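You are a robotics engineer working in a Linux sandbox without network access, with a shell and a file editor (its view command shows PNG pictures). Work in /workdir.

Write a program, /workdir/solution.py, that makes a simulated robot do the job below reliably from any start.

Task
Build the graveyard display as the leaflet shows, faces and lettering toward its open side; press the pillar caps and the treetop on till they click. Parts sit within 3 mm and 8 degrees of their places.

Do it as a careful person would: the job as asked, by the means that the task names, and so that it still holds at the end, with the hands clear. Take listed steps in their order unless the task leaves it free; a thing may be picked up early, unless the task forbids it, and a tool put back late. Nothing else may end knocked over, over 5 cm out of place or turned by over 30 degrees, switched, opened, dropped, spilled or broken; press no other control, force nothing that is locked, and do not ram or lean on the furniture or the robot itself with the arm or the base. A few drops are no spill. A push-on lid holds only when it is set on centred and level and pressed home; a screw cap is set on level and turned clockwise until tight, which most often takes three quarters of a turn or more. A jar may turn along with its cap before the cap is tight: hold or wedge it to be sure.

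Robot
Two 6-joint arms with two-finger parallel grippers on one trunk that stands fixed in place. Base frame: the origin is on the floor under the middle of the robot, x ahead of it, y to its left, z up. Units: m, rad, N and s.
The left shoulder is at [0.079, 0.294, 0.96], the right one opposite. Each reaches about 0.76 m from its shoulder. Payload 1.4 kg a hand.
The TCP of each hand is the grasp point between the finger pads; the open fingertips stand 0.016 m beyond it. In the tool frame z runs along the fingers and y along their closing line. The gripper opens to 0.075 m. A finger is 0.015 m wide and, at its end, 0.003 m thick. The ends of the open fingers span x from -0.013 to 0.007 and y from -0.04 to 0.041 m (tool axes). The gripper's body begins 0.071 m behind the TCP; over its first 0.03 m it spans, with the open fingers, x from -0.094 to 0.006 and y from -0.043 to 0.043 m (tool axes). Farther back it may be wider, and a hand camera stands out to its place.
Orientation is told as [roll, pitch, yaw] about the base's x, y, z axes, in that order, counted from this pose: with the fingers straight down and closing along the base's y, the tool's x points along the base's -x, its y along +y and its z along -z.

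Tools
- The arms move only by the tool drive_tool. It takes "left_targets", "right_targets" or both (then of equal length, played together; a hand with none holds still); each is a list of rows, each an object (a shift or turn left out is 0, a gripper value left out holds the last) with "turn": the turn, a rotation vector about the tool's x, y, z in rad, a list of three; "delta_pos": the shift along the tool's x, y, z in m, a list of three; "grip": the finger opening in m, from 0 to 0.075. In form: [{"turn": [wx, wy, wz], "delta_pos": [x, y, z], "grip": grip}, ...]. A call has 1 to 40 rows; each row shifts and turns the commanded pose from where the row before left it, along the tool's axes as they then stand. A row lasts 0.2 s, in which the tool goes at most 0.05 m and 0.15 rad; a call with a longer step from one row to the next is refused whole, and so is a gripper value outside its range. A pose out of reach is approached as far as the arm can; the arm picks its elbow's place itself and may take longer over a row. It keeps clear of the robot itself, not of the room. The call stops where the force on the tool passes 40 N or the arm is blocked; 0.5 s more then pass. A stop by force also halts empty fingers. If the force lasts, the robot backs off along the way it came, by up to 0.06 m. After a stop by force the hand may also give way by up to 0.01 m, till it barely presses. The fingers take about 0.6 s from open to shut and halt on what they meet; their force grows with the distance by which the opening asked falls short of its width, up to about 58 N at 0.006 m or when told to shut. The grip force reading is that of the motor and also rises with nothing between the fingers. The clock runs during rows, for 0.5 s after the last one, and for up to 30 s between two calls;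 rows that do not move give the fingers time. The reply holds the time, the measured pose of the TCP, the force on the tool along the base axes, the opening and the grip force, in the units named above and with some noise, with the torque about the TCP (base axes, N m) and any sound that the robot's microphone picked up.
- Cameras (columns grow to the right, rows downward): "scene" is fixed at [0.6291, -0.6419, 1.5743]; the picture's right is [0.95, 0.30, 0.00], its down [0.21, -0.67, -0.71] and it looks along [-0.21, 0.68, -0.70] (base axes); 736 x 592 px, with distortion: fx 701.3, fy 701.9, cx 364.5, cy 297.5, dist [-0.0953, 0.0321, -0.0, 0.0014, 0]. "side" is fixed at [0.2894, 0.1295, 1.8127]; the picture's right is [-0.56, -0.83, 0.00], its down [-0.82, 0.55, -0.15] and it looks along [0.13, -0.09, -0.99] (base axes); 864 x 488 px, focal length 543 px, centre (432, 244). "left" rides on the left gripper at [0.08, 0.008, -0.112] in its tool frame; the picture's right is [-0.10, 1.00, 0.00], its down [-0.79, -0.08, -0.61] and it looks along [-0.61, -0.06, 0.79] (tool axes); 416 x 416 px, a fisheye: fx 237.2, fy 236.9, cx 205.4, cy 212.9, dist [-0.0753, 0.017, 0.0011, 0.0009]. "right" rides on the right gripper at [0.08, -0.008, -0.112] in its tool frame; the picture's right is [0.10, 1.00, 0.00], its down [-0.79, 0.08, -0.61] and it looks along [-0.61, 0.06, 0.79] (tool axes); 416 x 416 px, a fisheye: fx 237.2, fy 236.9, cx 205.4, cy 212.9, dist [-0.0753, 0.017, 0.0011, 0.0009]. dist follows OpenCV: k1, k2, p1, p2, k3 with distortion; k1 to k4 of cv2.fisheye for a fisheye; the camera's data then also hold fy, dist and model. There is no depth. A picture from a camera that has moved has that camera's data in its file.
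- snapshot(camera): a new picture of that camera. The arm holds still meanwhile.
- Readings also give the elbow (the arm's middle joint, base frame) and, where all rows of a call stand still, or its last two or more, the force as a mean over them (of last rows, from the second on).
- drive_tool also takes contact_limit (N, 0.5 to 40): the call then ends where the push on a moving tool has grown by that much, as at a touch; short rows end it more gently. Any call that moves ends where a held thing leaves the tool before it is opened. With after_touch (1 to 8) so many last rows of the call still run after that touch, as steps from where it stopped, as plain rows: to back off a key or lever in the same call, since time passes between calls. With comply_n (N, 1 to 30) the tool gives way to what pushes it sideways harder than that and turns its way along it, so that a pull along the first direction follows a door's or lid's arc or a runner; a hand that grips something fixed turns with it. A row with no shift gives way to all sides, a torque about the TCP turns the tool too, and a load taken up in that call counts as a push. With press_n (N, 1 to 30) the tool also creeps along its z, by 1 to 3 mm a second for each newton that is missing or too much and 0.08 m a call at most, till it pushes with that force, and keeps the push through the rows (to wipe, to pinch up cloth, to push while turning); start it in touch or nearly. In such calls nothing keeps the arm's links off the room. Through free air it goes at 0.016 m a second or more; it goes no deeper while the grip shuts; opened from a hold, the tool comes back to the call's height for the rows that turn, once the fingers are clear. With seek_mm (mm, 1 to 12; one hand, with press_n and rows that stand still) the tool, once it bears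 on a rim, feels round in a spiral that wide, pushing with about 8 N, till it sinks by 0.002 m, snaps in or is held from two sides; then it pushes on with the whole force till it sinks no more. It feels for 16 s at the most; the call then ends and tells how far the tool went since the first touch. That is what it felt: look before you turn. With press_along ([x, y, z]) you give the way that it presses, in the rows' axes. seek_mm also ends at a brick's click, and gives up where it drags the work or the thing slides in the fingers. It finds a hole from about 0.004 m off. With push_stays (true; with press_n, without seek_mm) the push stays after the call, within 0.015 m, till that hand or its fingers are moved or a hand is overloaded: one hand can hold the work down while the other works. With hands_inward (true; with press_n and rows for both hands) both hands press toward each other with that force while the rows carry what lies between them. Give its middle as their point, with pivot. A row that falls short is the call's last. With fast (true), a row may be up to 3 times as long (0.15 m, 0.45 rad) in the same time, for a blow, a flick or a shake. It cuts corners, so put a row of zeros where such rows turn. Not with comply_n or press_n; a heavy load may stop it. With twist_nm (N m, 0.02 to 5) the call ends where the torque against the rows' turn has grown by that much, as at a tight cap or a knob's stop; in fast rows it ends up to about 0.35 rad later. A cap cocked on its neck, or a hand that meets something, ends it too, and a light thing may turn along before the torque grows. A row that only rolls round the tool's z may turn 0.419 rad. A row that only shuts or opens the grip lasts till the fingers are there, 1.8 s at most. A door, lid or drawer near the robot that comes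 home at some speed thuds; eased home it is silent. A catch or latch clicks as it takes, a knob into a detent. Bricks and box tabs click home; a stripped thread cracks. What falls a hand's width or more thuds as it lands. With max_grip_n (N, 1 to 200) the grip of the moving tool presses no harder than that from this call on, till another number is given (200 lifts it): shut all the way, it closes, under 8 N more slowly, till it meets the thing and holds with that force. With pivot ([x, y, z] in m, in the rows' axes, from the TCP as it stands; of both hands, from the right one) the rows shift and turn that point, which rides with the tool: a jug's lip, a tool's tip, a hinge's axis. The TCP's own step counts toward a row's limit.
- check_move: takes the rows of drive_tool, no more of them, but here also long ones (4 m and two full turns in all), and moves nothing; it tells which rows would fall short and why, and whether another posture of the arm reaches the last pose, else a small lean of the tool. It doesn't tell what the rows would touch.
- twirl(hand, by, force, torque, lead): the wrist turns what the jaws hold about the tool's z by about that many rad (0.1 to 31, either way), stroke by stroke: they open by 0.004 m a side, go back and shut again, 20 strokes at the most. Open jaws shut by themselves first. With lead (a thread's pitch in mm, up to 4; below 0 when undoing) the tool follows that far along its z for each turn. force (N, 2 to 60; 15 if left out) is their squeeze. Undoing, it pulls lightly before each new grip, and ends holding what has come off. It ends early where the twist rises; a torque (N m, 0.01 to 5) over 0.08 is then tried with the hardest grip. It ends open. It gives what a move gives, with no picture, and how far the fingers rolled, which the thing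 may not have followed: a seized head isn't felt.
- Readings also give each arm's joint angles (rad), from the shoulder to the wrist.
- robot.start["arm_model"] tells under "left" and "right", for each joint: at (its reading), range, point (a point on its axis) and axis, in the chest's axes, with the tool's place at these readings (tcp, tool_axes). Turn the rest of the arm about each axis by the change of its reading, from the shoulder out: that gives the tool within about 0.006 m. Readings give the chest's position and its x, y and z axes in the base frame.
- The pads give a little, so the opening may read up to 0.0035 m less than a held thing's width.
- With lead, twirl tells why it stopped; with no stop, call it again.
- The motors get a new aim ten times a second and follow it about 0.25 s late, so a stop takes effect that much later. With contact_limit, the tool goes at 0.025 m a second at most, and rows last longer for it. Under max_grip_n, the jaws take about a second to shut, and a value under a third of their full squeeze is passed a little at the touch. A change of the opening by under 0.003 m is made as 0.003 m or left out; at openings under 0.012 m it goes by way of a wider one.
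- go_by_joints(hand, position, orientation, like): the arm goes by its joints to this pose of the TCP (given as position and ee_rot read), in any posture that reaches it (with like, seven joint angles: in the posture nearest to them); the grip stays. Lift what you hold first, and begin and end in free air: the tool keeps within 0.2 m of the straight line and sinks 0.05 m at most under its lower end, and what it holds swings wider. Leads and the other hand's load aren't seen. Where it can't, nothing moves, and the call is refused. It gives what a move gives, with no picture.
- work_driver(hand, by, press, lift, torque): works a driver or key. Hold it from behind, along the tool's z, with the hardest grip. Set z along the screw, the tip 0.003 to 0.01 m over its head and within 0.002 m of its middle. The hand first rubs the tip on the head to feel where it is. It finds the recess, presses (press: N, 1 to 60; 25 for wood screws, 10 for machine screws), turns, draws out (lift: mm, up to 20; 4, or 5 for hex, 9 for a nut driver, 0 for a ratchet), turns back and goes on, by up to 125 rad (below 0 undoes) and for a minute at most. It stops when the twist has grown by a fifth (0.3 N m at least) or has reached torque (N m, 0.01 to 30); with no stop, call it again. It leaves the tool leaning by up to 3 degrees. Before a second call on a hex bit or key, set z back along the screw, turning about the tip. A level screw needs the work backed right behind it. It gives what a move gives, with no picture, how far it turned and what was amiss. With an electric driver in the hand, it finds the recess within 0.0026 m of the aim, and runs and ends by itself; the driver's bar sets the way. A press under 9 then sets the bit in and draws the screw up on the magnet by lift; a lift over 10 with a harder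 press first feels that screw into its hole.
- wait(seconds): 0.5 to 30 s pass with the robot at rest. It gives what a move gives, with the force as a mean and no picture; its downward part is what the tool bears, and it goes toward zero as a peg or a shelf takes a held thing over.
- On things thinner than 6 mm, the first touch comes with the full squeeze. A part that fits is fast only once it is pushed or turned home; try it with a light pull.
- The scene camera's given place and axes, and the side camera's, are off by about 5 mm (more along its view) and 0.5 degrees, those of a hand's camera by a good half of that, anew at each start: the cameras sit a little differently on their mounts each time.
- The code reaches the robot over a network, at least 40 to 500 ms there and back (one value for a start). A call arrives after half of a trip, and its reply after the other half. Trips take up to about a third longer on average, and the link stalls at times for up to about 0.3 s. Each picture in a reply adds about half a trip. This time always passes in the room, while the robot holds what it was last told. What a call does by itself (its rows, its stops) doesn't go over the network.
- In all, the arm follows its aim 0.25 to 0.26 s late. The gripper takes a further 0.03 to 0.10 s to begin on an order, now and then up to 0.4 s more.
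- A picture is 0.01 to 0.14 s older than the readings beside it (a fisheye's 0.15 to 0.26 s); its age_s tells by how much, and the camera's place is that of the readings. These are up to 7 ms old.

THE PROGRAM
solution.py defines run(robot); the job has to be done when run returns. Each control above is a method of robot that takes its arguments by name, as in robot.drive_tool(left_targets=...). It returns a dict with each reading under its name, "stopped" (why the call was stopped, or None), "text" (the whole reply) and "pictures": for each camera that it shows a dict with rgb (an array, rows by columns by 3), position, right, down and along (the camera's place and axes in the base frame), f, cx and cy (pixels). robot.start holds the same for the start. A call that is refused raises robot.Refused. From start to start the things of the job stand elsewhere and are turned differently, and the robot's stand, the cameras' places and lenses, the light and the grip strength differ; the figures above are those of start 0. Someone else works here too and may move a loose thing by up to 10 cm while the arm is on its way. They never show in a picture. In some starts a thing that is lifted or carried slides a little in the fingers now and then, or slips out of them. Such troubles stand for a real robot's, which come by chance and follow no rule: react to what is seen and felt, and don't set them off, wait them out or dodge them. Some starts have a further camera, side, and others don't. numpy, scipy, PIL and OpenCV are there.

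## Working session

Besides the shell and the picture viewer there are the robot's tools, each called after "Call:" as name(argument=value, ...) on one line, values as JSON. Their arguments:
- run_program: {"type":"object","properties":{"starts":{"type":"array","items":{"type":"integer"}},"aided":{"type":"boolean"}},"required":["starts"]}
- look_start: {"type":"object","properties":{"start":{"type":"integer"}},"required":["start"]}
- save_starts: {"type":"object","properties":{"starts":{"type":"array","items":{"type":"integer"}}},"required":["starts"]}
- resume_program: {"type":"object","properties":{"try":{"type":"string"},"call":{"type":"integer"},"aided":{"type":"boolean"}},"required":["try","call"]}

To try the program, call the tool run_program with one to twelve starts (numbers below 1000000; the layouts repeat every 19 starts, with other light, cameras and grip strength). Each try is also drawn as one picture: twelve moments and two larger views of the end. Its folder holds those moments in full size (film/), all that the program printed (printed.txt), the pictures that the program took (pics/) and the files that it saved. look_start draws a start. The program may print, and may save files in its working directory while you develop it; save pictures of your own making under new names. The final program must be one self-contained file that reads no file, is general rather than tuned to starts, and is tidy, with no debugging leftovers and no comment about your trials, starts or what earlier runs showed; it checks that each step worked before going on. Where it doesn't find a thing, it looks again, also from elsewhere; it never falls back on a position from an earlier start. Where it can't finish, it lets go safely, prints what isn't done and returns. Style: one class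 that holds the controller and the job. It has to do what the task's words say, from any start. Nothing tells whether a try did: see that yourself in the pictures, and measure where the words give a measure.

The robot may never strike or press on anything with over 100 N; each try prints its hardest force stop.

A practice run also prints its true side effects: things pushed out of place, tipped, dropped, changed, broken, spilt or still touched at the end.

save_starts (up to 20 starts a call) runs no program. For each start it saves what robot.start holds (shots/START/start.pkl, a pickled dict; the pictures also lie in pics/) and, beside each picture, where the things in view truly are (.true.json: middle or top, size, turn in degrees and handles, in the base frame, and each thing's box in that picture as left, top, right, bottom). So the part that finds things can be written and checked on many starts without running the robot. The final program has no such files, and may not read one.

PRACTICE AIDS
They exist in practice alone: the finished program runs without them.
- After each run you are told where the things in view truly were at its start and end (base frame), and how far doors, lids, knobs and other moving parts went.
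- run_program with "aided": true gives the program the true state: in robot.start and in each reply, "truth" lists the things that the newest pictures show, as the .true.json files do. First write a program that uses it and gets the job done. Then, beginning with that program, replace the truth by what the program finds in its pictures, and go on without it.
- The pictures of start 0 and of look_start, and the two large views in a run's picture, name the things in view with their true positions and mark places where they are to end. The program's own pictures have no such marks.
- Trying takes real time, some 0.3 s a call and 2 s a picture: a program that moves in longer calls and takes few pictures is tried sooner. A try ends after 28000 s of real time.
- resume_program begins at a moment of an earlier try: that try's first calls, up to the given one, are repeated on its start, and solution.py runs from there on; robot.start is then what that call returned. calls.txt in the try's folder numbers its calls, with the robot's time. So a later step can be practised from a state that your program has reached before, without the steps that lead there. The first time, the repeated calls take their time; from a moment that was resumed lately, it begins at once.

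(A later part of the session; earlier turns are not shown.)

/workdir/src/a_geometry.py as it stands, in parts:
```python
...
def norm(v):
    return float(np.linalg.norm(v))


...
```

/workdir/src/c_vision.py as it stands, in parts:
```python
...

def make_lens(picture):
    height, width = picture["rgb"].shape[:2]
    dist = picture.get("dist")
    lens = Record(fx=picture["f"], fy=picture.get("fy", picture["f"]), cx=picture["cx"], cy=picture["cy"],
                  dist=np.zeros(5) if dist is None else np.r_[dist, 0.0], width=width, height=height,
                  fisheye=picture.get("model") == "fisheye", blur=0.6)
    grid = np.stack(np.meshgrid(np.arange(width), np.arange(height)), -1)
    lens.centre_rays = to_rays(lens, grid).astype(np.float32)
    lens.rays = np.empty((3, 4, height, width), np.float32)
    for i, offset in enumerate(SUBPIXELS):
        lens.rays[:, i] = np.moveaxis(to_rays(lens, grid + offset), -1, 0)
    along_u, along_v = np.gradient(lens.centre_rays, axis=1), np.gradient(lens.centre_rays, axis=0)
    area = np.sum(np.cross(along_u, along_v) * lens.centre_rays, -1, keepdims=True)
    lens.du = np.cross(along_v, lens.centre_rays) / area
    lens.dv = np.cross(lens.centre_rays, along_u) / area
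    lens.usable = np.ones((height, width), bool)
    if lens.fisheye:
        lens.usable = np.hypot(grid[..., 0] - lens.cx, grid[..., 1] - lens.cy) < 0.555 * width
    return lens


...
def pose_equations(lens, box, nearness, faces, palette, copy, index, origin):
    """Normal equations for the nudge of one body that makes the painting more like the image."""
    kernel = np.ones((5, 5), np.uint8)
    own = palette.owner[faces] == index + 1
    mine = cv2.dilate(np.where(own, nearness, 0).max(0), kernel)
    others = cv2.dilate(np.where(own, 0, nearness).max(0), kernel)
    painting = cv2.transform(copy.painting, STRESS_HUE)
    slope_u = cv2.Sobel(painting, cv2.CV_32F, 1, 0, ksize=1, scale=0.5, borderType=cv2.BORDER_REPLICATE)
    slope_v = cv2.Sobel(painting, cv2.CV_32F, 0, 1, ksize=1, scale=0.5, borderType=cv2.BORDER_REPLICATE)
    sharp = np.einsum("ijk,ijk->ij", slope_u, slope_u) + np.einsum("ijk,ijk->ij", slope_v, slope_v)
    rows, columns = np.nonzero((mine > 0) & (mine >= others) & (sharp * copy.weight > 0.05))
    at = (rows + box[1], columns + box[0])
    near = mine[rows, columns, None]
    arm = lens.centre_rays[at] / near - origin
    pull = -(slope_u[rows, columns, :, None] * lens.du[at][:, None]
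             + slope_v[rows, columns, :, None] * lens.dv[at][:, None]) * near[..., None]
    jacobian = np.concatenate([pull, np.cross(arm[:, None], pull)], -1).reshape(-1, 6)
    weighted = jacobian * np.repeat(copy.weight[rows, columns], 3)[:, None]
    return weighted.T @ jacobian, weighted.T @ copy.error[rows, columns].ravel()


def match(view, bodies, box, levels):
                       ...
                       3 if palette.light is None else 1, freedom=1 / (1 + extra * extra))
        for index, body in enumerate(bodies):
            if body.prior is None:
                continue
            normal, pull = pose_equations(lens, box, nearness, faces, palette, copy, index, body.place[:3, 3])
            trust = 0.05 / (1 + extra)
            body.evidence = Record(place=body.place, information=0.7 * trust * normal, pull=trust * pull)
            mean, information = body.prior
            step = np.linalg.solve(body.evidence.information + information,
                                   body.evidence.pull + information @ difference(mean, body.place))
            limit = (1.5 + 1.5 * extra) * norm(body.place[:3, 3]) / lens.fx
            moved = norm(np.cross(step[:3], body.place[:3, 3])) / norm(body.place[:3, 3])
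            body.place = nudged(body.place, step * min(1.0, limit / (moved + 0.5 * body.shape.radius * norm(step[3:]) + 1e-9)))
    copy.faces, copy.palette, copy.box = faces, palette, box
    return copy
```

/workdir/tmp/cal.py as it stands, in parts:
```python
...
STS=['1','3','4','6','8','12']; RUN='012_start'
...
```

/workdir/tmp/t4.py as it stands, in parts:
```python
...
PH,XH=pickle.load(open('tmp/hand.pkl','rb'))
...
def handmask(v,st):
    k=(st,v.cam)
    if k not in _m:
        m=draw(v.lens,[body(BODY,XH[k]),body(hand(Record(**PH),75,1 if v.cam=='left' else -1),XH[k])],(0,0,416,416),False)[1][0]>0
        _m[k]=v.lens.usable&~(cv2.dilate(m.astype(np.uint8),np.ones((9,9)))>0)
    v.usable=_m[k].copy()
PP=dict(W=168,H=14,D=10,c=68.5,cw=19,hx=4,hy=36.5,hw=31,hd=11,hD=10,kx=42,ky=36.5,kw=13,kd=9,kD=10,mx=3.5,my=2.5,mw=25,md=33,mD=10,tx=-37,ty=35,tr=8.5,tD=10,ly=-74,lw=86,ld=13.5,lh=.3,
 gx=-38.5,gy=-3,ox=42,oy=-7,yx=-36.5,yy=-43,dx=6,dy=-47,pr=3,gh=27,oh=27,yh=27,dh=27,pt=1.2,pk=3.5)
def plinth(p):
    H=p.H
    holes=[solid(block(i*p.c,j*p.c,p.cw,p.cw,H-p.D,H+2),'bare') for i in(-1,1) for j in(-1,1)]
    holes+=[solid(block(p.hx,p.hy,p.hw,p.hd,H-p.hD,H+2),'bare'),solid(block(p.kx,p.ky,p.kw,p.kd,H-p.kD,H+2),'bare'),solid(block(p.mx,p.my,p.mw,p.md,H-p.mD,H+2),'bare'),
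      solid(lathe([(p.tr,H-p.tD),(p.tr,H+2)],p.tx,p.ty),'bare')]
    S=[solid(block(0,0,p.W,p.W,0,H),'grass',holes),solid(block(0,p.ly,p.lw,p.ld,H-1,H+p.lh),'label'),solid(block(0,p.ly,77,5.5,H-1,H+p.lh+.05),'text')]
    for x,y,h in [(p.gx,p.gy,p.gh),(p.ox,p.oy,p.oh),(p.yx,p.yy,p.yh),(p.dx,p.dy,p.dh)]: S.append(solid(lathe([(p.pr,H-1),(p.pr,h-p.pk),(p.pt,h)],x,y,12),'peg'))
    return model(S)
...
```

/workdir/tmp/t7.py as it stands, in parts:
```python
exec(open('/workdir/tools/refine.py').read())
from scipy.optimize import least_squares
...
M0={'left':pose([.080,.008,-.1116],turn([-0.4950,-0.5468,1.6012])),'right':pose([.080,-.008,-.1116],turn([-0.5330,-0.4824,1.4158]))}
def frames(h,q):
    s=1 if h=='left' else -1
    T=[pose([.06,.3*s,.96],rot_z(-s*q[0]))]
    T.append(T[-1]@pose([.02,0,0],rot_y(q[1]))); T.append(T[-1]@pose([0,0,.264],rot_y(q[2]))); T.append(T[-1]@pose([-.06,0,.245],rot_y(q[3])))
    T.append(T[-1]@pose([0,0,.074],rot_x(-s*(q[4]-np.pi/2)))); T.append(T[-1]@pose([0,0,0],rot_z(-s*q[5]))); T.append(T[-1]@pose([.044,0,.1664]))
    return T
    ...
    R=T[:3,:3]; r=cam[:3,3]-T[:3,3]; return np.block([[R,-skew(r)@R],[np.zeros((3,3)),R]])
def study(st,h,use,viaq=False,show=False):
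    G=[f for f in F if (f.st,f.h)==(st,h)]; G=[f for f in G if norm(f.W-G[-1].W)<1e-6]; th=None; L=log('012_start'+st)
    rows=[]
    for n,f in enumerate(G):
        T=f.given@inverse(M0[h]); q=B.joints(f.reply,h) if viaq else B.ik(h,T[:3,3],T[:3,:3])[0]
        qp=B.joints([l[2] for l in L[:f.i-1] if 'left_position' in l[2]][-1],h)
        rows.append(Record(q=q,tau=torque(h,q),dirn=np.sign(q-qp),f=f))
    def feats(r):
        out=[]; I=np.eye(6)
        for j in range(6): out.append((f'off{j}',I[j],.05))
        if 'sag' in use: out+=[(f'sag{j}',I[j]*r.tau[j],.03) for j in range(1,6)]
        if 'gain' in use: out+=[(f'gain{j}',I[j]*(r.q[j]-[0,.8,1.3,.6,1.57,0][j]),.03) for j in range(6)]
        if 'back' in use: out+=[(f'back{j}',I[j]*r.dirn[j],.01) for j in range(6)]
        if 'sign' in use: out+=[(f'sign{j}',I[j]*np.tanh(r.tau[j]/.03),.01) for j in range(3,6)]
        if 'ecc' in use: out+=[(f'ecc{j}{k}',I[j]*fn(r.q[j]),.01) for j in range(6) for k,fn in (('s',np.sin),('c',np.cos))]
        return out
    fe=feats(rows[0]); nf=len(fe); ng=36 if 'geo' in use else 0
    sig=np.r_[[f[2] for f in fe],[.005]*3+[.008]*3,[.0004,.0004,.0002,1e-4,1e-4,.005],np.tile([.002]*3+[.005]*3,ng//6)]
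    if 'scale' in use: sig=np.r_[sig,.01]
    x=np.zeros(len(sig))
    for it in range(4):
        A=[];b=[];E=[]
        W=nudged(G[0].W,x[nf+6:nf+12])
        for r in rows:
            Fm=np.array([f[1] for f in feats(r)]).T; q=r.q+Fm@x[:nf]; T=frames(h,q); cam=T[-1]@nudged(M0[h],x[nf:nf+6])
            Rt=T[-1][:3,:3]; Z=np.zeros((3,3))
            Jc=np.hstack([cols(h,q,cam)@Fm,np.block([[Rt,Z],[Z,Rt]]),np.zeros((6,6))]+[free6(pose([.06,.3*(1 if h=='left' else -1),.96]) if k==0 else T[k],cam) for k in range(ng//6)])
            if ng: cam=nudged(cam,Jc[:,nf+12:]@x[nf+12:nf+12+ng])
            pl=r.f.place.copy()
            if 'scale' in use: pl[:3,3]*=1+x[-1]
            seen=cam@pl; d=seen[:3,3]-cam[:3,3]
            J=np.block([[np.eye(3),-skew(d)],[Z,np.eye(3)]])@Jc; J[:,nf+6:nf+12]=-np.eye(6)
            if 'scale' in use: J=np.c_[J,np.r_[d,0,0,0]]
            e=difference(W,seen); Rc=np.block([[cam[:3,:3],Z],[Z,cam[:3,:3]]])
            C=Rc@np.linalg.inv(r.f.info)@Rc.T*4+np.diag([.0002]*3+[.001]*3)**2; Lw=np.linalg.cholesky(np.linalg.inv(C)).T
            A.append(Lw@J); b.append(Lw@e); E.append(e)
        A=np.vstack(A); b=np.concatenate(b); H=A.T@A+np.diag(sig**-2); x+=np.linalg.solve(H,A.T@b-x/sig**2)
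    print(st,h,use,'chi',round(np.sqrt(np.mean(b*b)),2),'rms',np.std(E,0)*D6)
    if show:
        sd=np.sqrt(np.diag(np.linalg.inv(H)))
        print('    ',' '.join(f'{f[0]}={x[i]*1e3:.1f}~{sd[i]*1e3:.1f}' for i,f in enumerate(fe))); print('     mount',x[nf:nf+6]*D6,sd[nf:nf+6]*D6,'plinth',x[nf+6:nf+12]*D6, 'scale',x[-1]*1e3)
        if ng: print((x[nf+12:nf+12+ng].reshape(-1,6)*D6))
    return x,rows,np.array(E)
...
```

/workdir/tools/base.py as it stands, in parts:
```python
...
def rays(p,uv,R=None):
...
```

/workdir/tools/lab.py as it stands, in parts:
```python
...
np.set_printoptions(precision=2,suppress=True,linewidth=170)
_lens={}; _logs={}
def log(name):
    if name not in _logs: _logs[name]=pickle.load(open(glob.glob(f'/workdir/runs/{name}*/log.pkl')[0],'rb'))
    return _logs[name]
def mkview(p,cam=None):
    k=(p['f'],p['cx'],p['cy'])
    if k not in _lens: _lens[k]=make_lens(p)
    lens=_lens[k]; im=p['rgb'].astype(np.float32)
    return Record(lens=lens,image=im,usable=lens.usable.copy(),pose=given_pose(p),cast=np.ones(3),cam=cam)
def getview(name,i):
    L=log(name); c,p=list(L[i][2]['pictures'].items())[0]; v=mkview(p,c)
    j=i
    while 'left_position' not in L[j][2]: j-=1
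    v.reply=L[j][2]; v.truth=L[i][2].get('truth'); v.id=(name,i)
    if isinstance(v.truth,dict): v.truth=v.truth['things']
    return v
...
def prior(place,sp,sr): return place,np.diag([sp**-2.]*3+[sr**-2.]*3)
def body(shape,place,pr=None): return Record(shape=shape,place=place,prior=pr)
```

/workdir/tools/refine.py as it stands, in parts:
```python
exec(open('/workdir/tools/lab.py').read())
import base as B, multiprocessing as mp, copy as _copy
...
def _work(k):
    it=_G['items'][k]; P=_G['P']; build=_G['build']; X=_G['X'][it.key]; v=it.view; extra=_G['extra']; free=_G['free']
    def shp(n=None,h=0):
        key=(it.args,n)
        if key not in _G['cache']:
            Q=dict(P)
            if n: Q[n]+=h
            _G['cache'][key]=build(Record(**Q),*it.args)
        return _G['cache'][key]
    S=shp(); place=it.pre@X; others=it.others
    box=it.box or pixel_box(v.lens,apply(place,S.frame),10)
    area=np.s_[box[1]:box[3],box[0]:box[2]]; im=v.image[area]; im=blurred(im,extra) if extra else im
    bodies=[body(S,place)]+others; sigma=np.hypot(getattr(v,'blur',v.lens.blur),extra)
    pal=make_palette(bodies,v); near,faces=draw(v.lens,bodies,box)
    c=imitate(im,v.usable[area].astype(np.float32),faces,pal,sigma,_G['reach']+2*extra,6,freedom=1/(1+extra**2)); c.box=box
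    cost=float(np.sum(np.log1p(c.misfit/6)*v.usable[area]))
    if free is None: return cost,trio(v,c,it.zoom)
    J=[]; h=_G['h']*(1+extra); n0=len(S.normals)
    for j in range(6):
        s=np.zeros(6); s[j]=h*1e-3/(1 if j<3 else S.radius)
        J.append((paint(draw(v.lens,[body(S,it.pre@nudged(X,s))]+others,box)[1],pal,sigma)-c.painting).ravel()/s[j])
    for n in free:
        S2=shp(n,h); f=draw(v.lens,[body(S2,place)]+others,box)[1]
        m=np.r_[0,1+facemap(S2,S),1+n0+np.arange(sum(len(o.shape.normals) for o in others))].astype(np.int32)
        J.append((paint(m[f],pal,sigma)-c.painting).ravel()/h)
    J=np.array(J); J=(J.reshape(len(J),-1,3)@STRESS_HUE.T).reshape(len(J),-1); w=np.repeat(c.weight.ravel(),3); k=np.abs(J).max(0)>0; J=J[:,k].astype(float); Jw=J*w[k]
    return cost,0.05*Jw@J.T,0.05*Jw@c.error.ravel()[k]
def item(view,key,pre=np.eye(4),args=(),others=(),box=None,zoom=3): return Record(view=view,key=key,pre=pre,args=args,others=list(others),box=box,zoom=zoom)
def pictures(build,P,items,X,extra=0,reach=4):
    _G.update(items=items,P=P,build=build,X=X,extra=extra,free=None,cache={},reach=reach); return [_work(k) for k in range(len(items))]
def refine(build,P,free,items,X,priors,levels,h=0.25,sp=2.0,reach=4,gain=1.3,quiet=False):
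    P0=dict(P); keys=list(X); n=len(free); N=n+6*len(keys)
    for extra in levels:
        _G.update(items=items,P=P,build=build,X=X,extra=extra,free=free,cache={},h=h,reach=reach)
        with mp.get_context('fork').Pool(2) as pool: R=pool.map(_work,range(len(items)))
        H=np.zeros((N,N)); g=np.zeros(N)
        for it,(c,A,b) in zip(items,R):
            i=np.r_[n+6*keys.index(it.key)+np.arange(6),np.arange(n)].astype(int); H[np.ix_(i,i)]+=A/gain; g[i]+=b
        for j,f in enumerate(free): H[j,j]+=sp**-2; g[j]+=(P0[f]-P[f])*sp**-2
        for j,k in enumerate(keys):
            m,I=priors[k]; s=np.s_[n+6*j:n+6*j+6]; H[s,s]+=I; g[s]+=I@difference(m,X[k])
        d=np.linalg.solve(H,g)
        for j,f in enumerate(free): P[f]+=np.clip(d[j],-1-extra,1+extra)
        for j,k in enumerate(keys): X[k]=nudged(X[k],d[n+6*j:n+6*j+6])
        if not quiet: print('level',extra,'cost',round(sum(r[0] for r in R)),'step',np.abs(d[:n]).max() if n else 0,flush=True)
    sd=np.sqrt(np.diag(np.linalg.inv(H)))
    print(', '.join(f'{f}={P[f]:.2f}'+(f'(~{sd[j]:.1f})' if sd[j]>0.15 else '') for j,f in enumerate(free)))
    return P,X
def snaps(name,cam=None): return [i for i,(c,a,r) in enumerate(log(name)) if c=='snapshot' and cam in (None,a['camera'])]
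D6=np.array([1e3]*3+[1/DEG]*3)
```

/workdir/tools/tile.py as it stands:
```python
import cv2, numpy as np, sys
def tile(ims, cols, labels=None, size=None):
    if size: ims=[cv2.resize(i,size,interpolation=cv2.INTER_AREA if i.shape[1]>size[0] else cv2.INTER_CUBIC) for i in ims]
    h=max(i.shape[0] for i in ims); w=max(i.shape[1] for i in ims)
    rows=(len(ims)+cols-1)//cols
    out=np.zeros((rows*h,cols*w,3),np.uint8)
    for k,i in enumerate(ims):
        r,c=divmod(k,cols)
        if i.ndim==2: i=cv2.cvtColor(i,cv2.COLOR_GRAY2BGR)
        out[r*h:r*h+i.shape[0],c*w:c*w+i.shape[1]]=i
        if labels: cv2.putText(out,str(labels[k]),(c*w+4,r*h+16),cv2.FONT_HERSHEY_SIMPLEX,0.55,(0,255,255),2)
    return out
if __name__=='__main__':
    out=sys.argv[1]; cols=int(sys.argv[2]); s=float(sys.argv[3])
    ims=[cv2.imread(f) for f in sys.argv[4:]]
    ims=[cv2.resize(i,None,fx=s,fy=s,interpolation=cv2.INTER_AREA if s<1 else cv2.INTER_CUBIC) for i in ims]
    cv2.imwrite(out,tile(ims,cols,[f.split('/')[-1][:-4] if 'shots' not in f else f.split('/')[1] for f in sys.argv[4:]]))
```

```bash
cd /workdir && sed -i "s/A.append(Lw@J); b.append(Lw@e); E.append(e)/w=1\/np.sqrt(1+(norm(Lw@e)\/8)**4) if it>1 else 1; A.append(w*Lw@J); b.append(w*Lw@e); E.append(e*w)/; s/for it in range(4)/for it in range(8)/; s/if ng: print((x\[nf+12:nf+12+ng\].reshape(-1,6)\*D6))/if ng: print('    ',*[str(np.round(r,1)) for r in x[nf+12:nf+12+ng].reshape(-1,6)*np.array([1e3]*6)])/" tmp/t7.py
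cat > tmp/t8.py <<'E'
exec(open('/workdir/tmp/t7.py').read().split("if __name__")[0])
for st in('1','4','6','8','12'):
  for h in('left','right'):
    x,rows,E=study(st,h,['sag','back','scale','geo'],show=True)
E
python tmp/t8.py
```

```text
1 left ['sag', 'back', 'scale', 'geo'] chi 1.13 rms [0.43 0.42 0.24 0.13 0.09 0.08]
     off0=13.3~6.3 off1=-9.0~10.4 off2=8.5~12.1 off3=-44.9~9.4 off4=9.4~7.1 off5=37.0~10.4 sag1=1.1~0.2 sag2=-0.0~0.6 sag3=6.4~1.4 sag4=2.7~3.9 sag5=25.4~25.2 back0=-2.1~0.1 back1=-0.5~0.1 back2=-0.4~0.1 back3=-0.4~0.1 back4=-1.7~0.1 back5=-0.7~0.2
     mount [-3.29  2.44  4.59  0.03 -0.13 -0.1 ] [1.91 2.04 2.54 0.24 0.24 0.45] plinth [ 0.15  0.04  0.03  0.    0.   -0.47] scale -10.849100119843468
     [ -3.8  -1.   -3.4   3.4 -12.3  -0.1] [-0.1  0.8 -2.2  1.  -0.1  2. ] [ 1.1  0.8 -3.1 -0.6  0.1 -0.7] [ 0.   0.8 -0.6 -0.5 -0.4 -2.4] [ 0.   0.1  0.7 -0.1 -1.  -0.4] [-0.5  0.4  0.7  0.1 -1.6 -0.4]
1 right ['sag', 'back', 'scale', 'geo'] chi 1.02 rms [0.38 0.37 0.36 0.11 0.11 0.07]
     off0=6.3~6.3 off1=-15.9~11.0 off2=12.1~12.2 off3=-7.6~9.4 off4=-7.4~7.2 off5=-73.7~10.4 sag1=1.3~0.3 sag2=-0.8~0.7 sag3=11.0~1.7 sag4=14.4~3.5 sag5=11.4~26.4 back0=-2.6~0.1 back1=-0.6~0.1 back2=-0.1~0.1 back3=-0.5~0.1 back4=-1.3~0.1 back5=-0.7~0.2
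     mount [-3.47  0.25  1.   -0.11  0.08 -0.11] [1.9  2.04 2.53 0.25 0.24 0.45] plinth [-0.04 -0.04  0.01  0.    0.   -0.01] scale -1.466439792939205
     [ 1.1  0.9 -1.4 -3.7 -8.1  0.1] [-0.2 -0.  -0.2  4.1 -0.2 -3.2] [ 0.  -0.   0.4  4.3  0.1  0.4] [-0.2 -0.   0.8 -0.1 -0.1 -3.3] [-0.2  1.6  0.2 -0.1 -1.2 -0.7] [-0.6  0.   0.2 -0.8  0.2 -0.7]
4 left ['sag', 'back', 'scale', 'geo'] chi 1.04 rms [0.45 0.35 0.33 0.15 0.13 0.07]
     off0=-6.9~6.1 off1=-5.2~10.0 off2=5.3~11.9 off3=-26.6~9.3 off4=-18.5~7.1 off5=2.1~10.4 sag1=1.3~0.2 sag2=0.7~0.5 sag3=7.5~1.1 sag4=9.4~3.4 sag5=22.7~23.4 back0=-2.8~0.1 back1=-0.4~0.1 back2=-0.0~0.1 back3=-0.6~0.1 back4=-1.1~0.1 back5=-0.8~0.2
     mount [-1.97  2.46 -3.1  -0.16 -0.1  -0.05] [1.9  2.04 2.54 0.24 0.24 0.45] plinth [ 0.07  0.03  0.03 -0.    0.   -0.17] scale -6.483774218526765
     [ -1.8  -0.7  -3.1   4.6 -17.4   0.1] [-0.1 -0.  -1.2  0.4 -0.1  0. ] [ 0.6 -0.  -1.6 -1.1  0.1  0.5] [-0.2 -0.   0.5  0.2 -0.3 -1.2] [-0.2  0.3 -0.5  0.2  1.8 -0. ] [-0.3  0.4 -0.5 -1.3 -0.4 -0. ]
4 right ['sag', 'back', 'scale', 'geo'] chi 0.77 rms [0.32 0.23 0.33 0.08 0.06 0.05]
     off0=0.4~6.3 off1=-7.5~11.9 off2=2.8~12.9 off3=4.8~9.4 off4=-9.1~7.1 off5=37.5~10.4 sag1=1.1~0.3 sag2=1.3~1.0 sag3=3.3~1.7 sag4=11.6~3.5 sag5=-2.4~25.4 back0=-2.8~0.1 back1=-0.8~0.1 back2=-0.2~0.1 back3=-0.2~0.1 back4=-1.5~0.1 back5=-0.7~0.2
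     mount [ 2.03  1.45 -4.31 -0.28  0.07  0.03] [1.9  2.06 2.54 0.24 0.24 0.45] plinth [-0.09  0.04  0.01 -0.    0.   -0.55] scale 0.08660968807056052
     [ 2.2 -1.1 -1.1 -2.7 -9.9  0. ] [-0.1 -0.2 -0.5  2.9 -0.1 -2.6] [-0.1 -0.2  0.5  2.4  0.  -0.1] [ 0.1 -0.2  0.   0.   0.   0.8] [ 0.1  1.2 -0.7 -0.1 -1.7  0.4] [ 0.3  0.2 -0.7 -1.9  1.1  0.4]
6 left ['sag', 'back', 'scale', 'geo'] chi 0.9 rms [0.5  0.39 0.31 0.09 0.15 0.06]
     off0=1.6~6.2 off1=18.5~10.6 off2=-13.3~12.1 off3=-53.0~9.4 off4=-12.9~7.1 off5=-19.1~10.4 sag1=-0.0~0.2 sag2=-0.2~0.7 sag3=6.3~1.4 sag4=14.0~4.0 sag5=9.7~25.4 back0=-2.3~0.1 back1=-0.3~0.1 back2=-0.1~0.1 back3=-0.6~0.1 back4=-1.2~0.1 back5=-1.0~0.2
     mount [-1.86  1.   -0.75 -0.15 -0.25  0.01] [1.91 2.05 2.55 0.24 0.24 0.45] plinth [ 0.2   0.03  0.01  0.    0.   -0.47] scale -14.664156712287928
     [-5.1 -0.8 -1.1 -2.1 -7.4 -0. ] [ 0.2  0.1 -3.4 -0.2  0.2 -1.1] [ 1.5  0.1 -5.  -1.  -0.1 -0.1] [ 0.7  0.1 -0.9  0.1 -0.5 -1.4] [ 0.7  0.9 -0.1  0.1  0.9  0.2] [-0.3  0.2 -0.1 -1.1 -1.7  0.2]
6 right ['sag', 'back', 'scale', 'geo'] chi 0.77 rms [0.3  0.27 0.3  0.08 0.11 0.07]
     off0=-9.2~6.3 off1=-2.5~11.6 off2=-0.7~12.5 off3=-6.0~9.4 off4=-31.7~7.2 off5=-22.0~10.4 sag1=0.8~0.3 sag2=0.8~0.7 sag3=3.2~1.7 sag4=14.8~3.9 sag5=0.0~25.4 back0=-2.9~0.1 back1=-0.6~0.1 back2=-0.2~0.1 back3=-0.3~0.1 back4=-1.1~0.1 back5=-0.7~0.2
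     mount [-1.97 -0.16  1.26 -0.2   0.06 -0.03] [1.9  2.05 2.54 0.24 0.24 0.45] plinth [-0.02  0.05  0.    0.    0.   -0.27] scale -3.0540043095176164
     [ 0.5 -1.1 -0.2 -7.3 -8.9 -0.1] [-0.   0.1 -1.5  0.5 -0.  -0.2] [ 0.2  0.1 -0.5  1.  -0.   0.6] [ 0.   0.1 -0.8 -0.4 -0.1  0.4] [ 0.   0.6  0.2 -0.3 -3.8 -0.2] [-0.3 -0.   0.2 -1.4  0.1 -0.2]
8 left ['sag', 'back', 'scale', 'geo'] chi 0.99 rms [0.38 0.43 0.29 0.13 0.15 0.07]
     off0=-9.5~6.2 off1=7.0~10.5 off2=-7.0~12.2 off3=7.8~9.4 off4=-20.0~7.1 off5=46.1~10.4 sag1=0.7~0.2 sag2=1.5~0.7 sag3=4.9~1.4 sag4=8.0~3.8 sag5=29.1~23.7 back0=-2.3~0.1 back1=-0.7~0.1 back2=-0.0~0.1 back3=-0.3~0.1 back4=-1.2~0.1 back5=-1.2~0.2
     mount [-3.25 -0.66 -0.61 -0.2  -0.18 -0.06] [1.9  2.04 2.55 0.24 0.24 0.45] plinth [-0.08 -0.08  0.01  0.    0.    0.51] scale -2.5270321761277326
     [  1.9   2.   -0.8   0.7 -13.    0.1] [ 0.1  0.3  0.3  1.2  0.1 -1.6] [ 0.   0.3 -0.5  1.2 -0.1 -0.6] [ 0.4  0.3  0.8  0.1  0.1 -0.5] [ 0.4  0.6 -0.1  0.2 -0.7 -0.5] [-0.5 -0.1 -0.1 -1.3 -1.4 -0.5]
8 right ['sag', 'back', 'scale', 'geo'] chi 0.97 rms [0.39 0.34 0.32 0.09 0.14 0.06]
     off0=-2.0~6.5 off1=3.2~11.6 off2=-4.1~12.8 off3=56.2~9.5 off4=-4.3~7.2 off5=-48.5~10.4 sag1=0.8~0.3 sag2=-0.3~0.8 sag3=2.6~2.0 sag4=13.2~4.4 sag5=3.0~25.9 back0=-2.8~0.1 back1=-1.1~0.1 back2=0.0~0.1 back3=-0.4~0.1 back4=-0.7~0.1 back5=-0.5~0.3
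     mount [ 4.23 -1.36 -2.23 -0.17  0.16 -0.05] [1.92 2.07 2.56 0.25 0.25 0.44] plinth [-0.14 -0.07  0.    0.    0.   -0.14] scale 9.23224261575885
     [ 3.5  1.9 -0.4 -6.6 -9.  -0. ] [ 0.  -0.2  2.6  3.   0.  -2.2] [-1.1 -0.2  2.8  2.  -0.   1.9] [ 0.8 -0.2 -0.2  0.   0.6  0.2] [ 0.8 -0.4 -0.4 -0.  -1.4 -0.5] [ 0.7 -0.2 -0.4 -1.   1.6 -0.5]
12 left ['sag', 'back', 'scale', 'geo'] chi 1.03 rms [0.38 0.4  0.32 0.15 0.19 0.08]
     off0=4.4~6.4 off1=-20.9~10.4 off2=9.9~12.2 off3=26.3~9.5 off4=24.2~7.2 off5=-34.0~10.4 sag1=1.9~0.3 sag2=1.7~0.9 sag3=12.2~1.6 sag4=17.6~4.1 sag5=11.9~26.9 back0=-2.6~0.1 back1=-0.7~0.1 back2=0.1~0.1 back3=-0.7~0.1 back4=-1.2~0.1 back5=-1.2~0.2
     mount [ 3.06  3.05 -3.59  0.03 -0.25 -0.  ] [1.92 2.06 2.55 0.25 0.24 0.45] plinth [-0.24  0.1  -0.01 -0.   -0.    0.03] scale 2.8628046860328404
     [  5.9  -2.5   1.1  -3.3 -10.1  -0. ] [-0.2  0.6  1.7  0.6 -0.2 -1.8] [-0.7  0.6  2.4  1.7  0.1 -1.1] [-0.8  0.6  3.3 -0.5  0.3 -1.4] [-0.8  0.5 -0.6 -0.2  0.9  0.3] [ 0.5  0.5 -0.6  0.  -1.1  0.3]
12 right ['sag', 'back', 'scale', 'geo'] chi 1.23 rms [0.51 0.43 0.63 0.1  0.15 0.05]
     off0=-5.0~6.4 off1=21.4~11.3 off2=4.1~12.5 off3=62.3~9.5 off4=21.6~7.2 off5=8.2~10.4 sag1=0.1~0.3 sag2=-1.1~0.8 sag3=4.2~1.9 sag4=7.0~4.2 sag5=-20.5~27.2 back0=-2.8~0.1 back1=-1.3~0.1 back2=0.1~0.1 back3=-0.2~0.1 back4=-1.6~0.2 back5=-0.6~0.2
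     mount [-0.63 -1.06  2.36 -0.22  0.    0.03] [1.91 2.05 2.55 0.25 0.24 0.45] plinth [-0.27 -0.04  0.01  0.    0.   -0.87] scale 12.87017478507977
     [  6.7   0.9  -0.8  -3.7 -18.2  -0.1] [ 0.1 -0.8  3.   2.5  0.2 -2.5] [-0.8 -0.8  1.9 -0.5  0.  -0.7] [ 0.8 -0.8 -1.4  0.6  0.6  2.1] [ 0.8  2.   0.4  0.2 -2.5  0.1] [-0.1 -0.2  0.4 -1.5 -0.3  0.1]
```

```bash
cd /workdir && python - <<'E'
s=open('src/c_vision.py').read()
s=s.replace('''def make_lens(picture):
    height, width = picture["rgb"].shape[:2]
    dist = picture.get("dist")
    lens = Record(fx=picture["f"], fy=picture.get("fy", picture["f"]), cx=picture["cx"], cy=picture["cy"],
                  dist=np.zeros(5) if dist is None else np.r_[dist, 0.0], width=width, height=height,
                  fisheye=picture.get("model") == "fisheye", blur=0.6)
''','''def make_lens(picture, flaws=np.zeros(5), blur=0.6):
    """Tables of a camera's rays. flaws corrects the focal length, the centre, k1 and the aspect."""
    height, width = picture["rgb"].shape[:2]
    dist = np.zeros(5) if picture.get("dist") is None else np.r_[picture["dist"], 0.0]
    dist[0] += flaws[3]
    lens = Record(fx=picture["f"] * (1 + flaws[0] + flaws[4]),
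                  fy=picture.get("fy", picture["f"]) * (1 + flaws[0] - flaws[4]),
                  cx=picture["cx"] + flaws[1], cy=picture["cy"] + flaws[2], dist=dist, width=width, height=height,
                  fisheye=picture.get("model") == "fisheye", flaws=np.array(flaws), blur=blur)
''')
s=s.replace('''    pull = -(slope_u[rows, columns, :, None] * lens.du[at][:, None]
             + slope_v[rows, columns, :, None] * lens.dv[at][:, None]) * near[..., None]
    jacobian = np.concatenate([pull, np.cross(arm[:, None], pull)], -1).reshape(-1, 6)
''','''    per_u, per_v = -slope_u[rows, columns, :, None], -slope_v[rows, columns, :, None]
    pull = (per_u * lens.du[at][:, None] + per_v * lens.dv[at][:, None]) * near[..., None]
    u, v = (at[1] - lens.cx)[:, None, None], (at[0] - lens.cy)[:, None, None]
    outward = per_u * u + per_v * v
    jacobian = np.concatenate([pull, np.cross(arm[:, None], pull), outward, per_u, per_v,
                               outward * (u * u + v * v) / lens.fx ** 2, per_u * u - per_v * v], -1).reshape(-1, 11)
''')
s=s.replace('''"""Normal equations for the nudge of one body that makes the painting more like the image."""''','''"""Normal equations for the nudge of one body, and the lens flaws, that make the painting more like the image."""''')
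s=s.replace('''step = np.linalg.solve(body.evidence.information + information,
                                   body.evidence.pull + information''','''step = np.linalg.solve(body.evidence.information[:6, :6] + information,
                                   body.evidence.pull[:6] + information''')
open('src/c_vision.py','w').write(s)
s=open('tools/refine.py').read()
s=s.replace("    for n in free:\n        S2","""    gu=-cv2.Sobel(c.painting,cv2.CV_32F,1,0,ksize=1,scale=.5); gv=-cv2.Sobel(c.painting,cv2.CV_32F,0,1,ksize=1,scale=.5); m=(c.spread[1]>.01)[...,None]; gu*=m; gv*=m
    uu=(np.arange(box[0],box[2],dtype=np.float32)-np.float32(v.lens.cx))[None,:,None]; vv=(np.arange(box[1],box[3],dtype=np.float32)-np.float32(v.lens.cy))[:,None,None]; o=gu*uu+gv*vv
    J+=[a.ravel() for a in(o,gu,gv,o*(uu*uu+vv*vv)/np.float32(v.lens.fx**2),gu*uu-gv*vv)]
    for n in free:
        S2""")
s=s.replace("quiet=False):\n    P0=dict(P); keys=list(X); n=len(free); N=n+6*len(keys)","quiet=False,lens=None):\n    P0=dict(P); keys=list(X); n=len(free); cams=list({it.view.lk for it in items}); n1=n+6*len(keys); N=n1+5*len(cams)")
s=s.replace("np.arange(6),np.arange(n)]","np.arange(6),n1+5*cams.index(it.view.lk)+np.arange(5),np.arange(n)]")
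s=s.replace("        d=np.linalg.solve(H,g)\n","""        for j,k in enumerate(cams):
            s=np.s_[n1+5*j:n1+5*j+5]; I=np.diag(np.array(lens or [1e-7]*5)**-2.); H[s,s]+=I
            if lens: g[s]-=I@_lens[k].flaws
        d=np.linalg.solve(H,g)
        if lens:
            for j,k in enumerate(cams): setlens(k,_lens[k].flaws+d[n1+5*j:n1+5*j+5],_lens[k].blur)
""")
s=s.replace("    return P,X\n","""    if lens:
        for j,k in enumerate(cams): print(k,_lens[k].flaws*[1e3,1,1,1e3,1e3],sd[n1+5*j:n1+5*j+5]*[1e3,1,1,1e3,1e3])
    return P,X
""")
open('tools/refine.py','w').write(s)
s=open('tools/lab.py').read()
s=s.replace("    if k not in _lens: _lens[k]=make_lens(p)\n","    _pic[k]=p\n    if k not in _lens: _lens[k]=make_lens(p,*KNOWN.get(k,()))\n").replace("cam=cam)","cam=cam,lk=k)")
s=s.replace("_lens={};","_lens={}; _pic={}; KNOWN=pickle.load(open('/workdir/tmp/lenses.pkl','rb')) if os.path.exists('/workdir/tmp/lenses.pkl') else {};")
s+='''def setlens(k,flaws,blur): _lens[k].__dict__.update(make_lens(_pic[k],flaws,blur).__dict__); KNOWN[k]=(flaws,blur)
def savelenses(): pickle.dump(KNOWN,open('/workdir/tmp/lenses.pkl','wb'))
'''
open('tools/lab.py','w').write(s)
E
cat > tmp/t5.py <<'E'
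exec(open('/workdir/tmp/cal.py').read().split("if __name__")[0])
F=pickle.load(open('tmp/fits2.pkl','rb')); items=[];X={};pr={}
for k in [(s,h) for s in STS for h in('left','right')]:
    G=sorted([f for f in F if (f.st,f.h)==k and f.q<.2],key=lambda f:norm(f.place[:3,3]))[:24:3]
    for f in G:
        XH[k]=f.hand; v=getview(RUN+f.st,f.i); handmask(v,f.st); v.lens.blur=f.blur; key=k+(f.i,)
        X[key]=f.place; pr[key]=prior(f.place,.02,.1); items.append(item(v,key,zoom=1.7))
    _logs.clear()
refine(plinth,PP,[k for k in PP if k!='W'],items,X,pr,[.5,0,0,0,0],sp=3,lens=[.02,3,3,.02,.003])
pickle.dump(PP,open('tmp/plinth.pkl','wb')); savelenses()
cv2.imwrite('tmp/a.png',tile([r[1] for r in pictures(plinth,PP,[items[i] for i in(16,80,88)],X)],1))
E
time python tmp/t5.py
```

```text
level 0.5 cost 440555 step 1.0173001178722116
level 0 cost 363498 step 0.5191884889131835
level 0 cost 362761 step 1.5364886067853956
level 0 cost 361939 step 0.4181166467173472
level 0 cost 361746 step 0.5295073092861111
H=15.04, D=11.47, c=68.13, cw=18.49, hx=4.16, hy=38.14, hw=31.02, hd=10.64, hD=11.67, kx=42.22, ky=38.05, kw=13.01, kd=8.55, kD=15.21(~0.2), mx=4.15, my=4.23, mw=25.32, md=33.27, mD=11.57, tx=-35.95, ty=36.07, tr=8.47, tD=12.46, ly=-74.02, lw=84.46, ld=13.37, lh=0.53, gx=-37.89, gy=-2.16, ox=41.37, oy=-6.26, yx=-35.93, yy=-42.24, dx=6.25, dy=-46.30, pr=2.71, gh=26.34, oh=26.64, yh=26.30, dh=26.59, pt=2.26, pk=1.73
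(237.2, 205.4, 212.9) [-0.36 -0.29 -0.4  -0.91  0.03] [0.09 0.   0.01 0.18 0.05]
real	1m19.236s
user	2m20.807s
sys	0m6.693s
```

View /workdir/tmp/a.png

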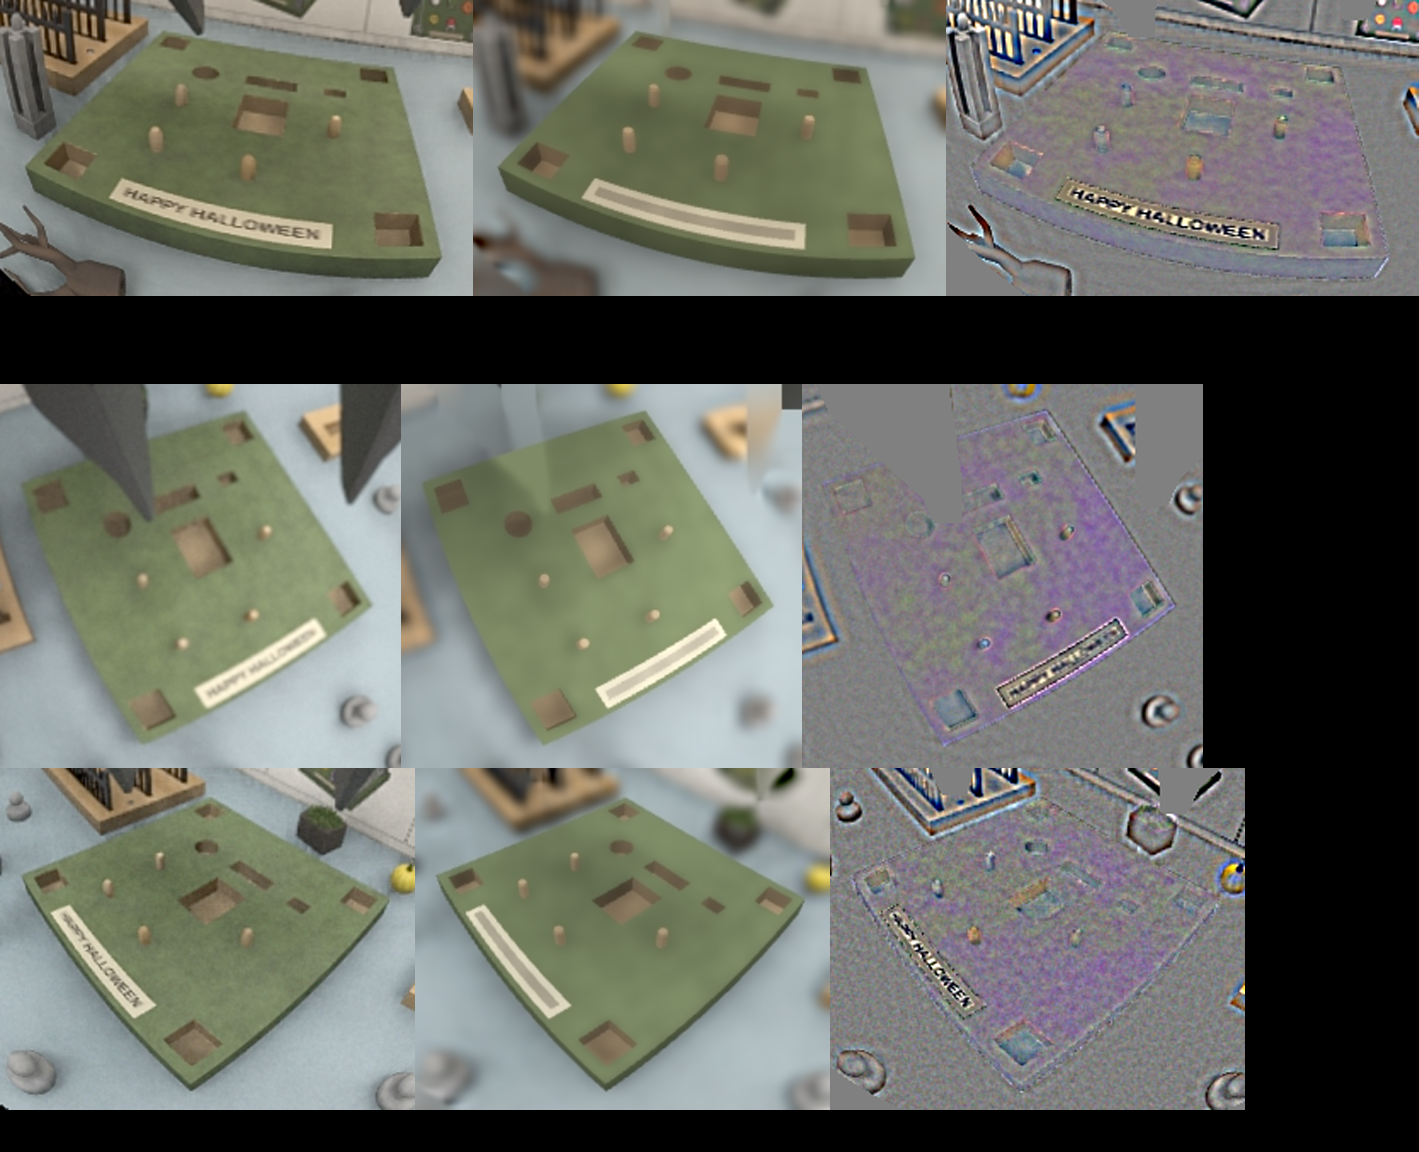

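```bash
cd /workdir && rm tmp/lenses.pkl && python - <<'E'
s=open('tools/lab.py').read()
s=s.replace("def mkview(p,cam=None):\n    k=(p['f'],p['cx'],p['cy'])","def mkview(p,cam=None,start=None):\n    k=(start,cam)")
s=s.replace("v=mkview(p,c)\n","v=mkview(p,c,glob.glob(f'/workdir/runs/{name}*/log.pkl')[0].split('start')[-1].split('/')[0])\n")
s=s.replace("glob.glob(f'/workdir/runs/{name}*/log.pkl')[0]","sorted(glob.glob(f'/workdir/runs/{name}*/log.pkl'),key=len)[0]")
open('tools/lab.py','w').write(s)
E
grep -n glob tools/lab.py | head; time python tmp/cal.py; time python tmp/t5.py
```

```text
2:import sys,pickle,glob; sys.path.insert(0,'/workdir/tools')
4:for _f in sorted(glob.glob('/workdir/src/[a-d]_*.py')): exec(compile(open(_f).read(),_f,'exec'))
8:    if name not in _logs: _logs[name]=pickle.load(open(sorted(glob.glob(f'/workdir/runs/{name}*/log.pkl'),key=len)[0],'rb'))
17:    L=log(name); c,p=list(L[i][2]['pictures'].items())[0]; v=mkview(p,c,sorted(glob.glob(f'/workdir/runs/{name}*/log.pkl'),key=len)[0].split('start')[-1].split('/')[0])
('1', 'left') 0.8 [0.04 0.04 0.05 0.05 0.05 0.05 0.06 0.06] 1
('1', 'right') 0.45 [0.08 0.09 0.09 0.09 0.1  0.1  0.11 0.11] 1
('3', 'left') 0.5 [0.05 0.06 0.07 0.07 0.1  0.1  0.1  0.31] 2
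('3', 'right') 0.8 [0.04 0.04 0.04 0.05 0.05 0.05 0.05 0.18] 1
('4', 'left') 0.6 [0.04 0.05 0.06 0.08 0.1  0.1  0.12 0.12] 1
('4', 'right') 0.5 [0.07 0.07 0.08 0.09 0.12 0.13 0.13 0.16] 1
('6', 'left') 0.75 [0.07 0.09 0.13 0.15 0.17 0.17 0.18 0.22] 1
('6', 'right') 0.45 [0.07 0.08 0.09 0.13 0.19 0.22 0.23 0.23] 1
('8', 'left') 0.6 [0.08 0.08 0.09 0.09 0.1  0.1  0.1  0.1 ] 1
('8', 'right') 0.8 [0.05 0.05 0.05 0.06 0.06 0.06 0.06 0.07] 1
('12', 'left') 0.9 [0.04 0.04 0.05 0.05 0.09 0.1  0.11 0.12] 1
('12', 'right') 0.45 [0.08 0.08 0.09 0.11 0.24 0.26 0.28 0.34] 1
level 0.5 cost 434557 step 0.30851812342640694
level 0 cost 353908 step 0.14495347013418441
level 0 cost 352973 step 0.08135798381686793
level 0 cost 352906 step 0.0906331933093374
level 0 cost 352651 step 0.03892046982975846
H=15.15, D=11.46, c=68.09, cw=18.47, hx=4.12, hy=38.12, hw=31.04, hd=10.69, hD=11.69, kx=42.17, ky=38.05, kw=12.99, kd=8.56, kD=15.21(~3.0), mx=4.13, my=4.23, mw=25.31, md=33.32, mD=11.57, tx=-35.96, ty=36.09, tr=8.47, tD=12.41, ly=-74.07, lw=84.36, ld=13.29, lh=0.55, gx=-37.89, gy=-2.20, ox=41.32, oy=-6.27, yx=-35.96, yy=-42.25, dx=6.21, dy=-46.35, pr=2.61, gh=26.33, oh=26.58, yh=26.21, dh=26.54, pt=2.37, pk=1.40
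('8', 'right') [ 0.89 -0.3  -0.27 -3.03  0.41] [0.5  0.02 0.04 1.39 0.26]
('3', 'right') [ 0.63 -0.35 -0.24 -0.53  0.37] [0.39 0.03 0.03 0.74 0.21]
('1', 'right') [ 0.88 -0.35 -0.2  -2.83 -0.62] [0.3  0.02 0.03 0.61 0.16]
('12', 'left') [-0.43 -0.24 -0.54 -0.44  0.94] [0.4  0.03 0.04 0.95 0.2 ]
('12', 'right') [ 1.69 -0.32 -0.27 -2.05  0.18] [0.29 0.02 0.02 0.63 0.16]
('6', 'left') [ 0.73 -0.16 -0.17 -0.3  -0.48] [0.38 0.02 0.04 0.75 0.22]
('6', 'right') [ 0.95 -0.23 -0.16 -1.89 -0.64] [0.34 0.02 0.03 0.73 0.18]
('8', 'left') [ 0.83 -0.17 -0.22 -2.16 -0.36] [0.33 0.02 0.03 0.58 0.19]
('4', 'left') [ 1.05 -0.19 -0.31 -2.06 -0.29] [0.32 0.02 0.03 0.69 0.17]
('4', 'right') [ 1.72 -0.16 -0.04 -1.68 -0.96] [0.45 0.02 0.04 1.04 0.23]
('3', 'left') [ 0.92 -0.1  -0.19 -1.18  0.58] [0.27 0.02 0.03 0.49 0.15]
('1', 'left') [ 0.27 -0.29 -0.47 -1.42  0.28] [0.35 0.02 0.03 0.68 0.18]
real	0m59.763s
user	1m56.641s
sys	0m0.492s

real	1m24.581s
user	2m27.174s
sys	0m7.128s
```

```bash
cd /workdir && rm tmp/lenses.pkl && python - <<'E'
import pickle
s=open('src/c_vision.py').read()
a=s.index('def make_lens'); b=s.index('    grid = np.stack')
s=s[:a]+'''def make_lens(picture):
    height, width = picture["rgb"].shape[:2]
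    dist = picture.get("dist")
    lens = Record(fx=picture["f"], fy=picture.get("fy", picture["f"]), cx=picture["cx"] - 0.5,
                  cy=picture["cy"] - 0.5, dist=np.zeros(5) if dist is None else np.r_[dist, 0.0], width=width,
                  height=height, fisheye=picture.get("model") == "fisheye", blur=0.6)
'''+s[b:]
a=s.index('    per_u, per_v ='); b=s.index('    weighted = jacobian')
s=s[:a]+'''    pull = -(slope_u[rows, columns, :, None] * lens.du[at][:, None]
             + slope_v[rows, columns, :, None] * lens.dv[at][:, None]) * near[..., None]
    jacobian = np.concatenate([pull, np.cross(arm[:, None], pull)], -1).reshape(-1, 6)
'''+s[b:]
s=s.replace("one body, and the lens flaws, that make","one body that makes").replace("information[:6, :6] + information,\n                                   body.evidence.pull[:6]","information + information,\n                                   body.evidence.pull")
open('src/c_vision.py','w').write(s)
s=open('tools/refine.py').read()
a=s.index('    gu=-cv2.Sobel'); b=s.index('    for n in free:\n        S2'); s=s[:a]+s[b:]
s=s.replace("cams=list({it.view.lk for it in items})","cams=[]").replace("n1+5*cams.index(it.view.lk)+np.arange(5),","")
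open('tools/refine.py','w').write(s)
s=open('tools/lab.py').read()
s=s.replace("    if k not in _lens: _lens[k]=make_lens(p,*KNOWN.get(k,()))\n","    if k not in _lens:\n        g=(p['f'],p['cx'],p['cy'])\n        if g not in _tab: _tab[g]=make_lens(p)\n        _lens[k]=Record(**_tab[g].__dict__); _lens[k].blur=KNOWN.get(k,.6)\n").replace("_pic={};","_pic={}; _tab={};").replace("    _pic[k]=p\n","")
s=s[:s.index('def setlens')]+"def savelenses(): pickle.dump({**KNOWN,**{k:l.blur for k,l in _lens.items()}},open('/workdir/tmp/lenses.pkl','wb'))\n"
open('tools/lab.py','w').write(s)
P=pickle.load(open('tmp/plinth.pkl','rb'))
P.update(H=15,D=11.5,c=68,cw=18.6,hx=4,hy=38,hw=31,hd=10.8,hD=11.5,kx=42,ky=38,kw=13,kd=8.8,kD=11.5,mx=4,my=4,mw=25.2,md=33.2,mD=11.5,tx=-36,ty=36,tr=8.5,tD=11.5,ly=-74,lw=84.3,ld=13.3,lh=.5,gx=-38,gy=-2,ox=41.5,oy=-6,yx=-36,yy=-42,dx=6,dy=-46,pr=2.7,gh=26.6,oh=26.6,yh=26.6,dh=26.6,pt=2,pk=1.8)
pickle.dump(P,open('tmp/plinth.pkl','wb'))
s=open('tmp/t7.py').read()
s=s.replace("np.tile([.002]*3+[.005]*3,ng//6)]","GEO.ravel()[:ng]]").replace("def study","GEO=np.tile([.002]*3+[.005]*3,(6,1))\ndef study").replace("    print(st,h,use,'chi'","    CH.append((np.mean(b*b),np.sum(b*b)+np.sum((x/sig)**2)+np.linalg.slogdet(H)[1]+2*np.log(sig).sum()))\n    if show: print(st,h,use,'chi'").replace("def frames","CH=[]\ndef frames")
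open('tmp/t7.py','w').write(s)
E
python tmp/cal.py >/dev/null
cat > tmp/t8.py <<'E'
exec(open('/workdir/tmp/t7.py').read().split("if __name__")[0])
def trial(name,use,base=(0,0),link=(0,0)):
    GEO[:]=1e-6; GEO[0]=[base[0]+1e-6]*3+[base[1]+1e-6]*3; GEO[1:]=[link[0]+1e-6]*3+[link[1]+1e-6]*3; CH.clear()
    X=[study(st,h,use+['geo'])[0] for st in('1','4','6','8') for h in('left','right')]
    print(name,'chi',np.sqrt(np.array(CH)[:,0]),'evidence',round(np.array(CH)[:,1].sum())); return np.array(X)
S=['sag','back']
trial('none',S); X=trial('base',S,(.003,.01)); print(X[:,-36:-30]*1e3)
trial('base+len',S,(.003,.01),(.001,0)); trial('base+tw',S,(.003,.01),(0,.003)); trial('base+both',S,(.003,.01),(.001,.003))
for k in('gain','ecc','sign'): trial('base+'+k,S+[k],(.003,.01))
E
python tmp/t8.py
```

```text
none chi [1.51 1.47 1.53 1.31 1.32 1.43 1.17 1.47] evidence 7023
base chi [1.21 1.06 1.07 0.83 0.97 0.82 1.04 1.  ] evidence 4153
[[ -8.01   1.     0.12   3.4  -10.74  -0.24]
 [  0.36   1.34  -0.51  -7.44  -8.56  -0.02]
 [ -5.15  -0.44  -1.49   4.99 -18.29   0.35]
 [  3.14  -1.89  -0.88  -4.39 -11.46  -0.14]
 [-13.83   1.05   1.85  -3.62  -9.61   0.08]
 [ -1.22  -2.92   0.89  -7.72 -11.2   -0.36]
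 [  1.56   4.09   0.22  -0.57 -12.53   0.22]
 [  8.17   4.96  -1.56  -5.97  -9.84  -0.3 ]]
base+len chi [1.17 1.05 1.06 0.81 0.92 0.8  1.   0.98] evidence 4142
base+tw chi [1.18 1.03 1.06 0.82 0.95 0.79 1.02 0.98] evidence 4207
base+both chi [1.13 1.   1.05 0.8  0.91 0.78 0.98 0.97] evidence 4188
base+gain chi [1.19 1.02 1.03 0.82 0.94 0.81 1.02 0.95] evidence 4298
base+ecc chi [1.12 0.91 0.91 0.8  0.89 0.8  1.   0.93] evidence 4110
base+sign chi [1.09 0.88 0.96 0.79 0.92 0.81 0.98 0.99] evidence 3946
```

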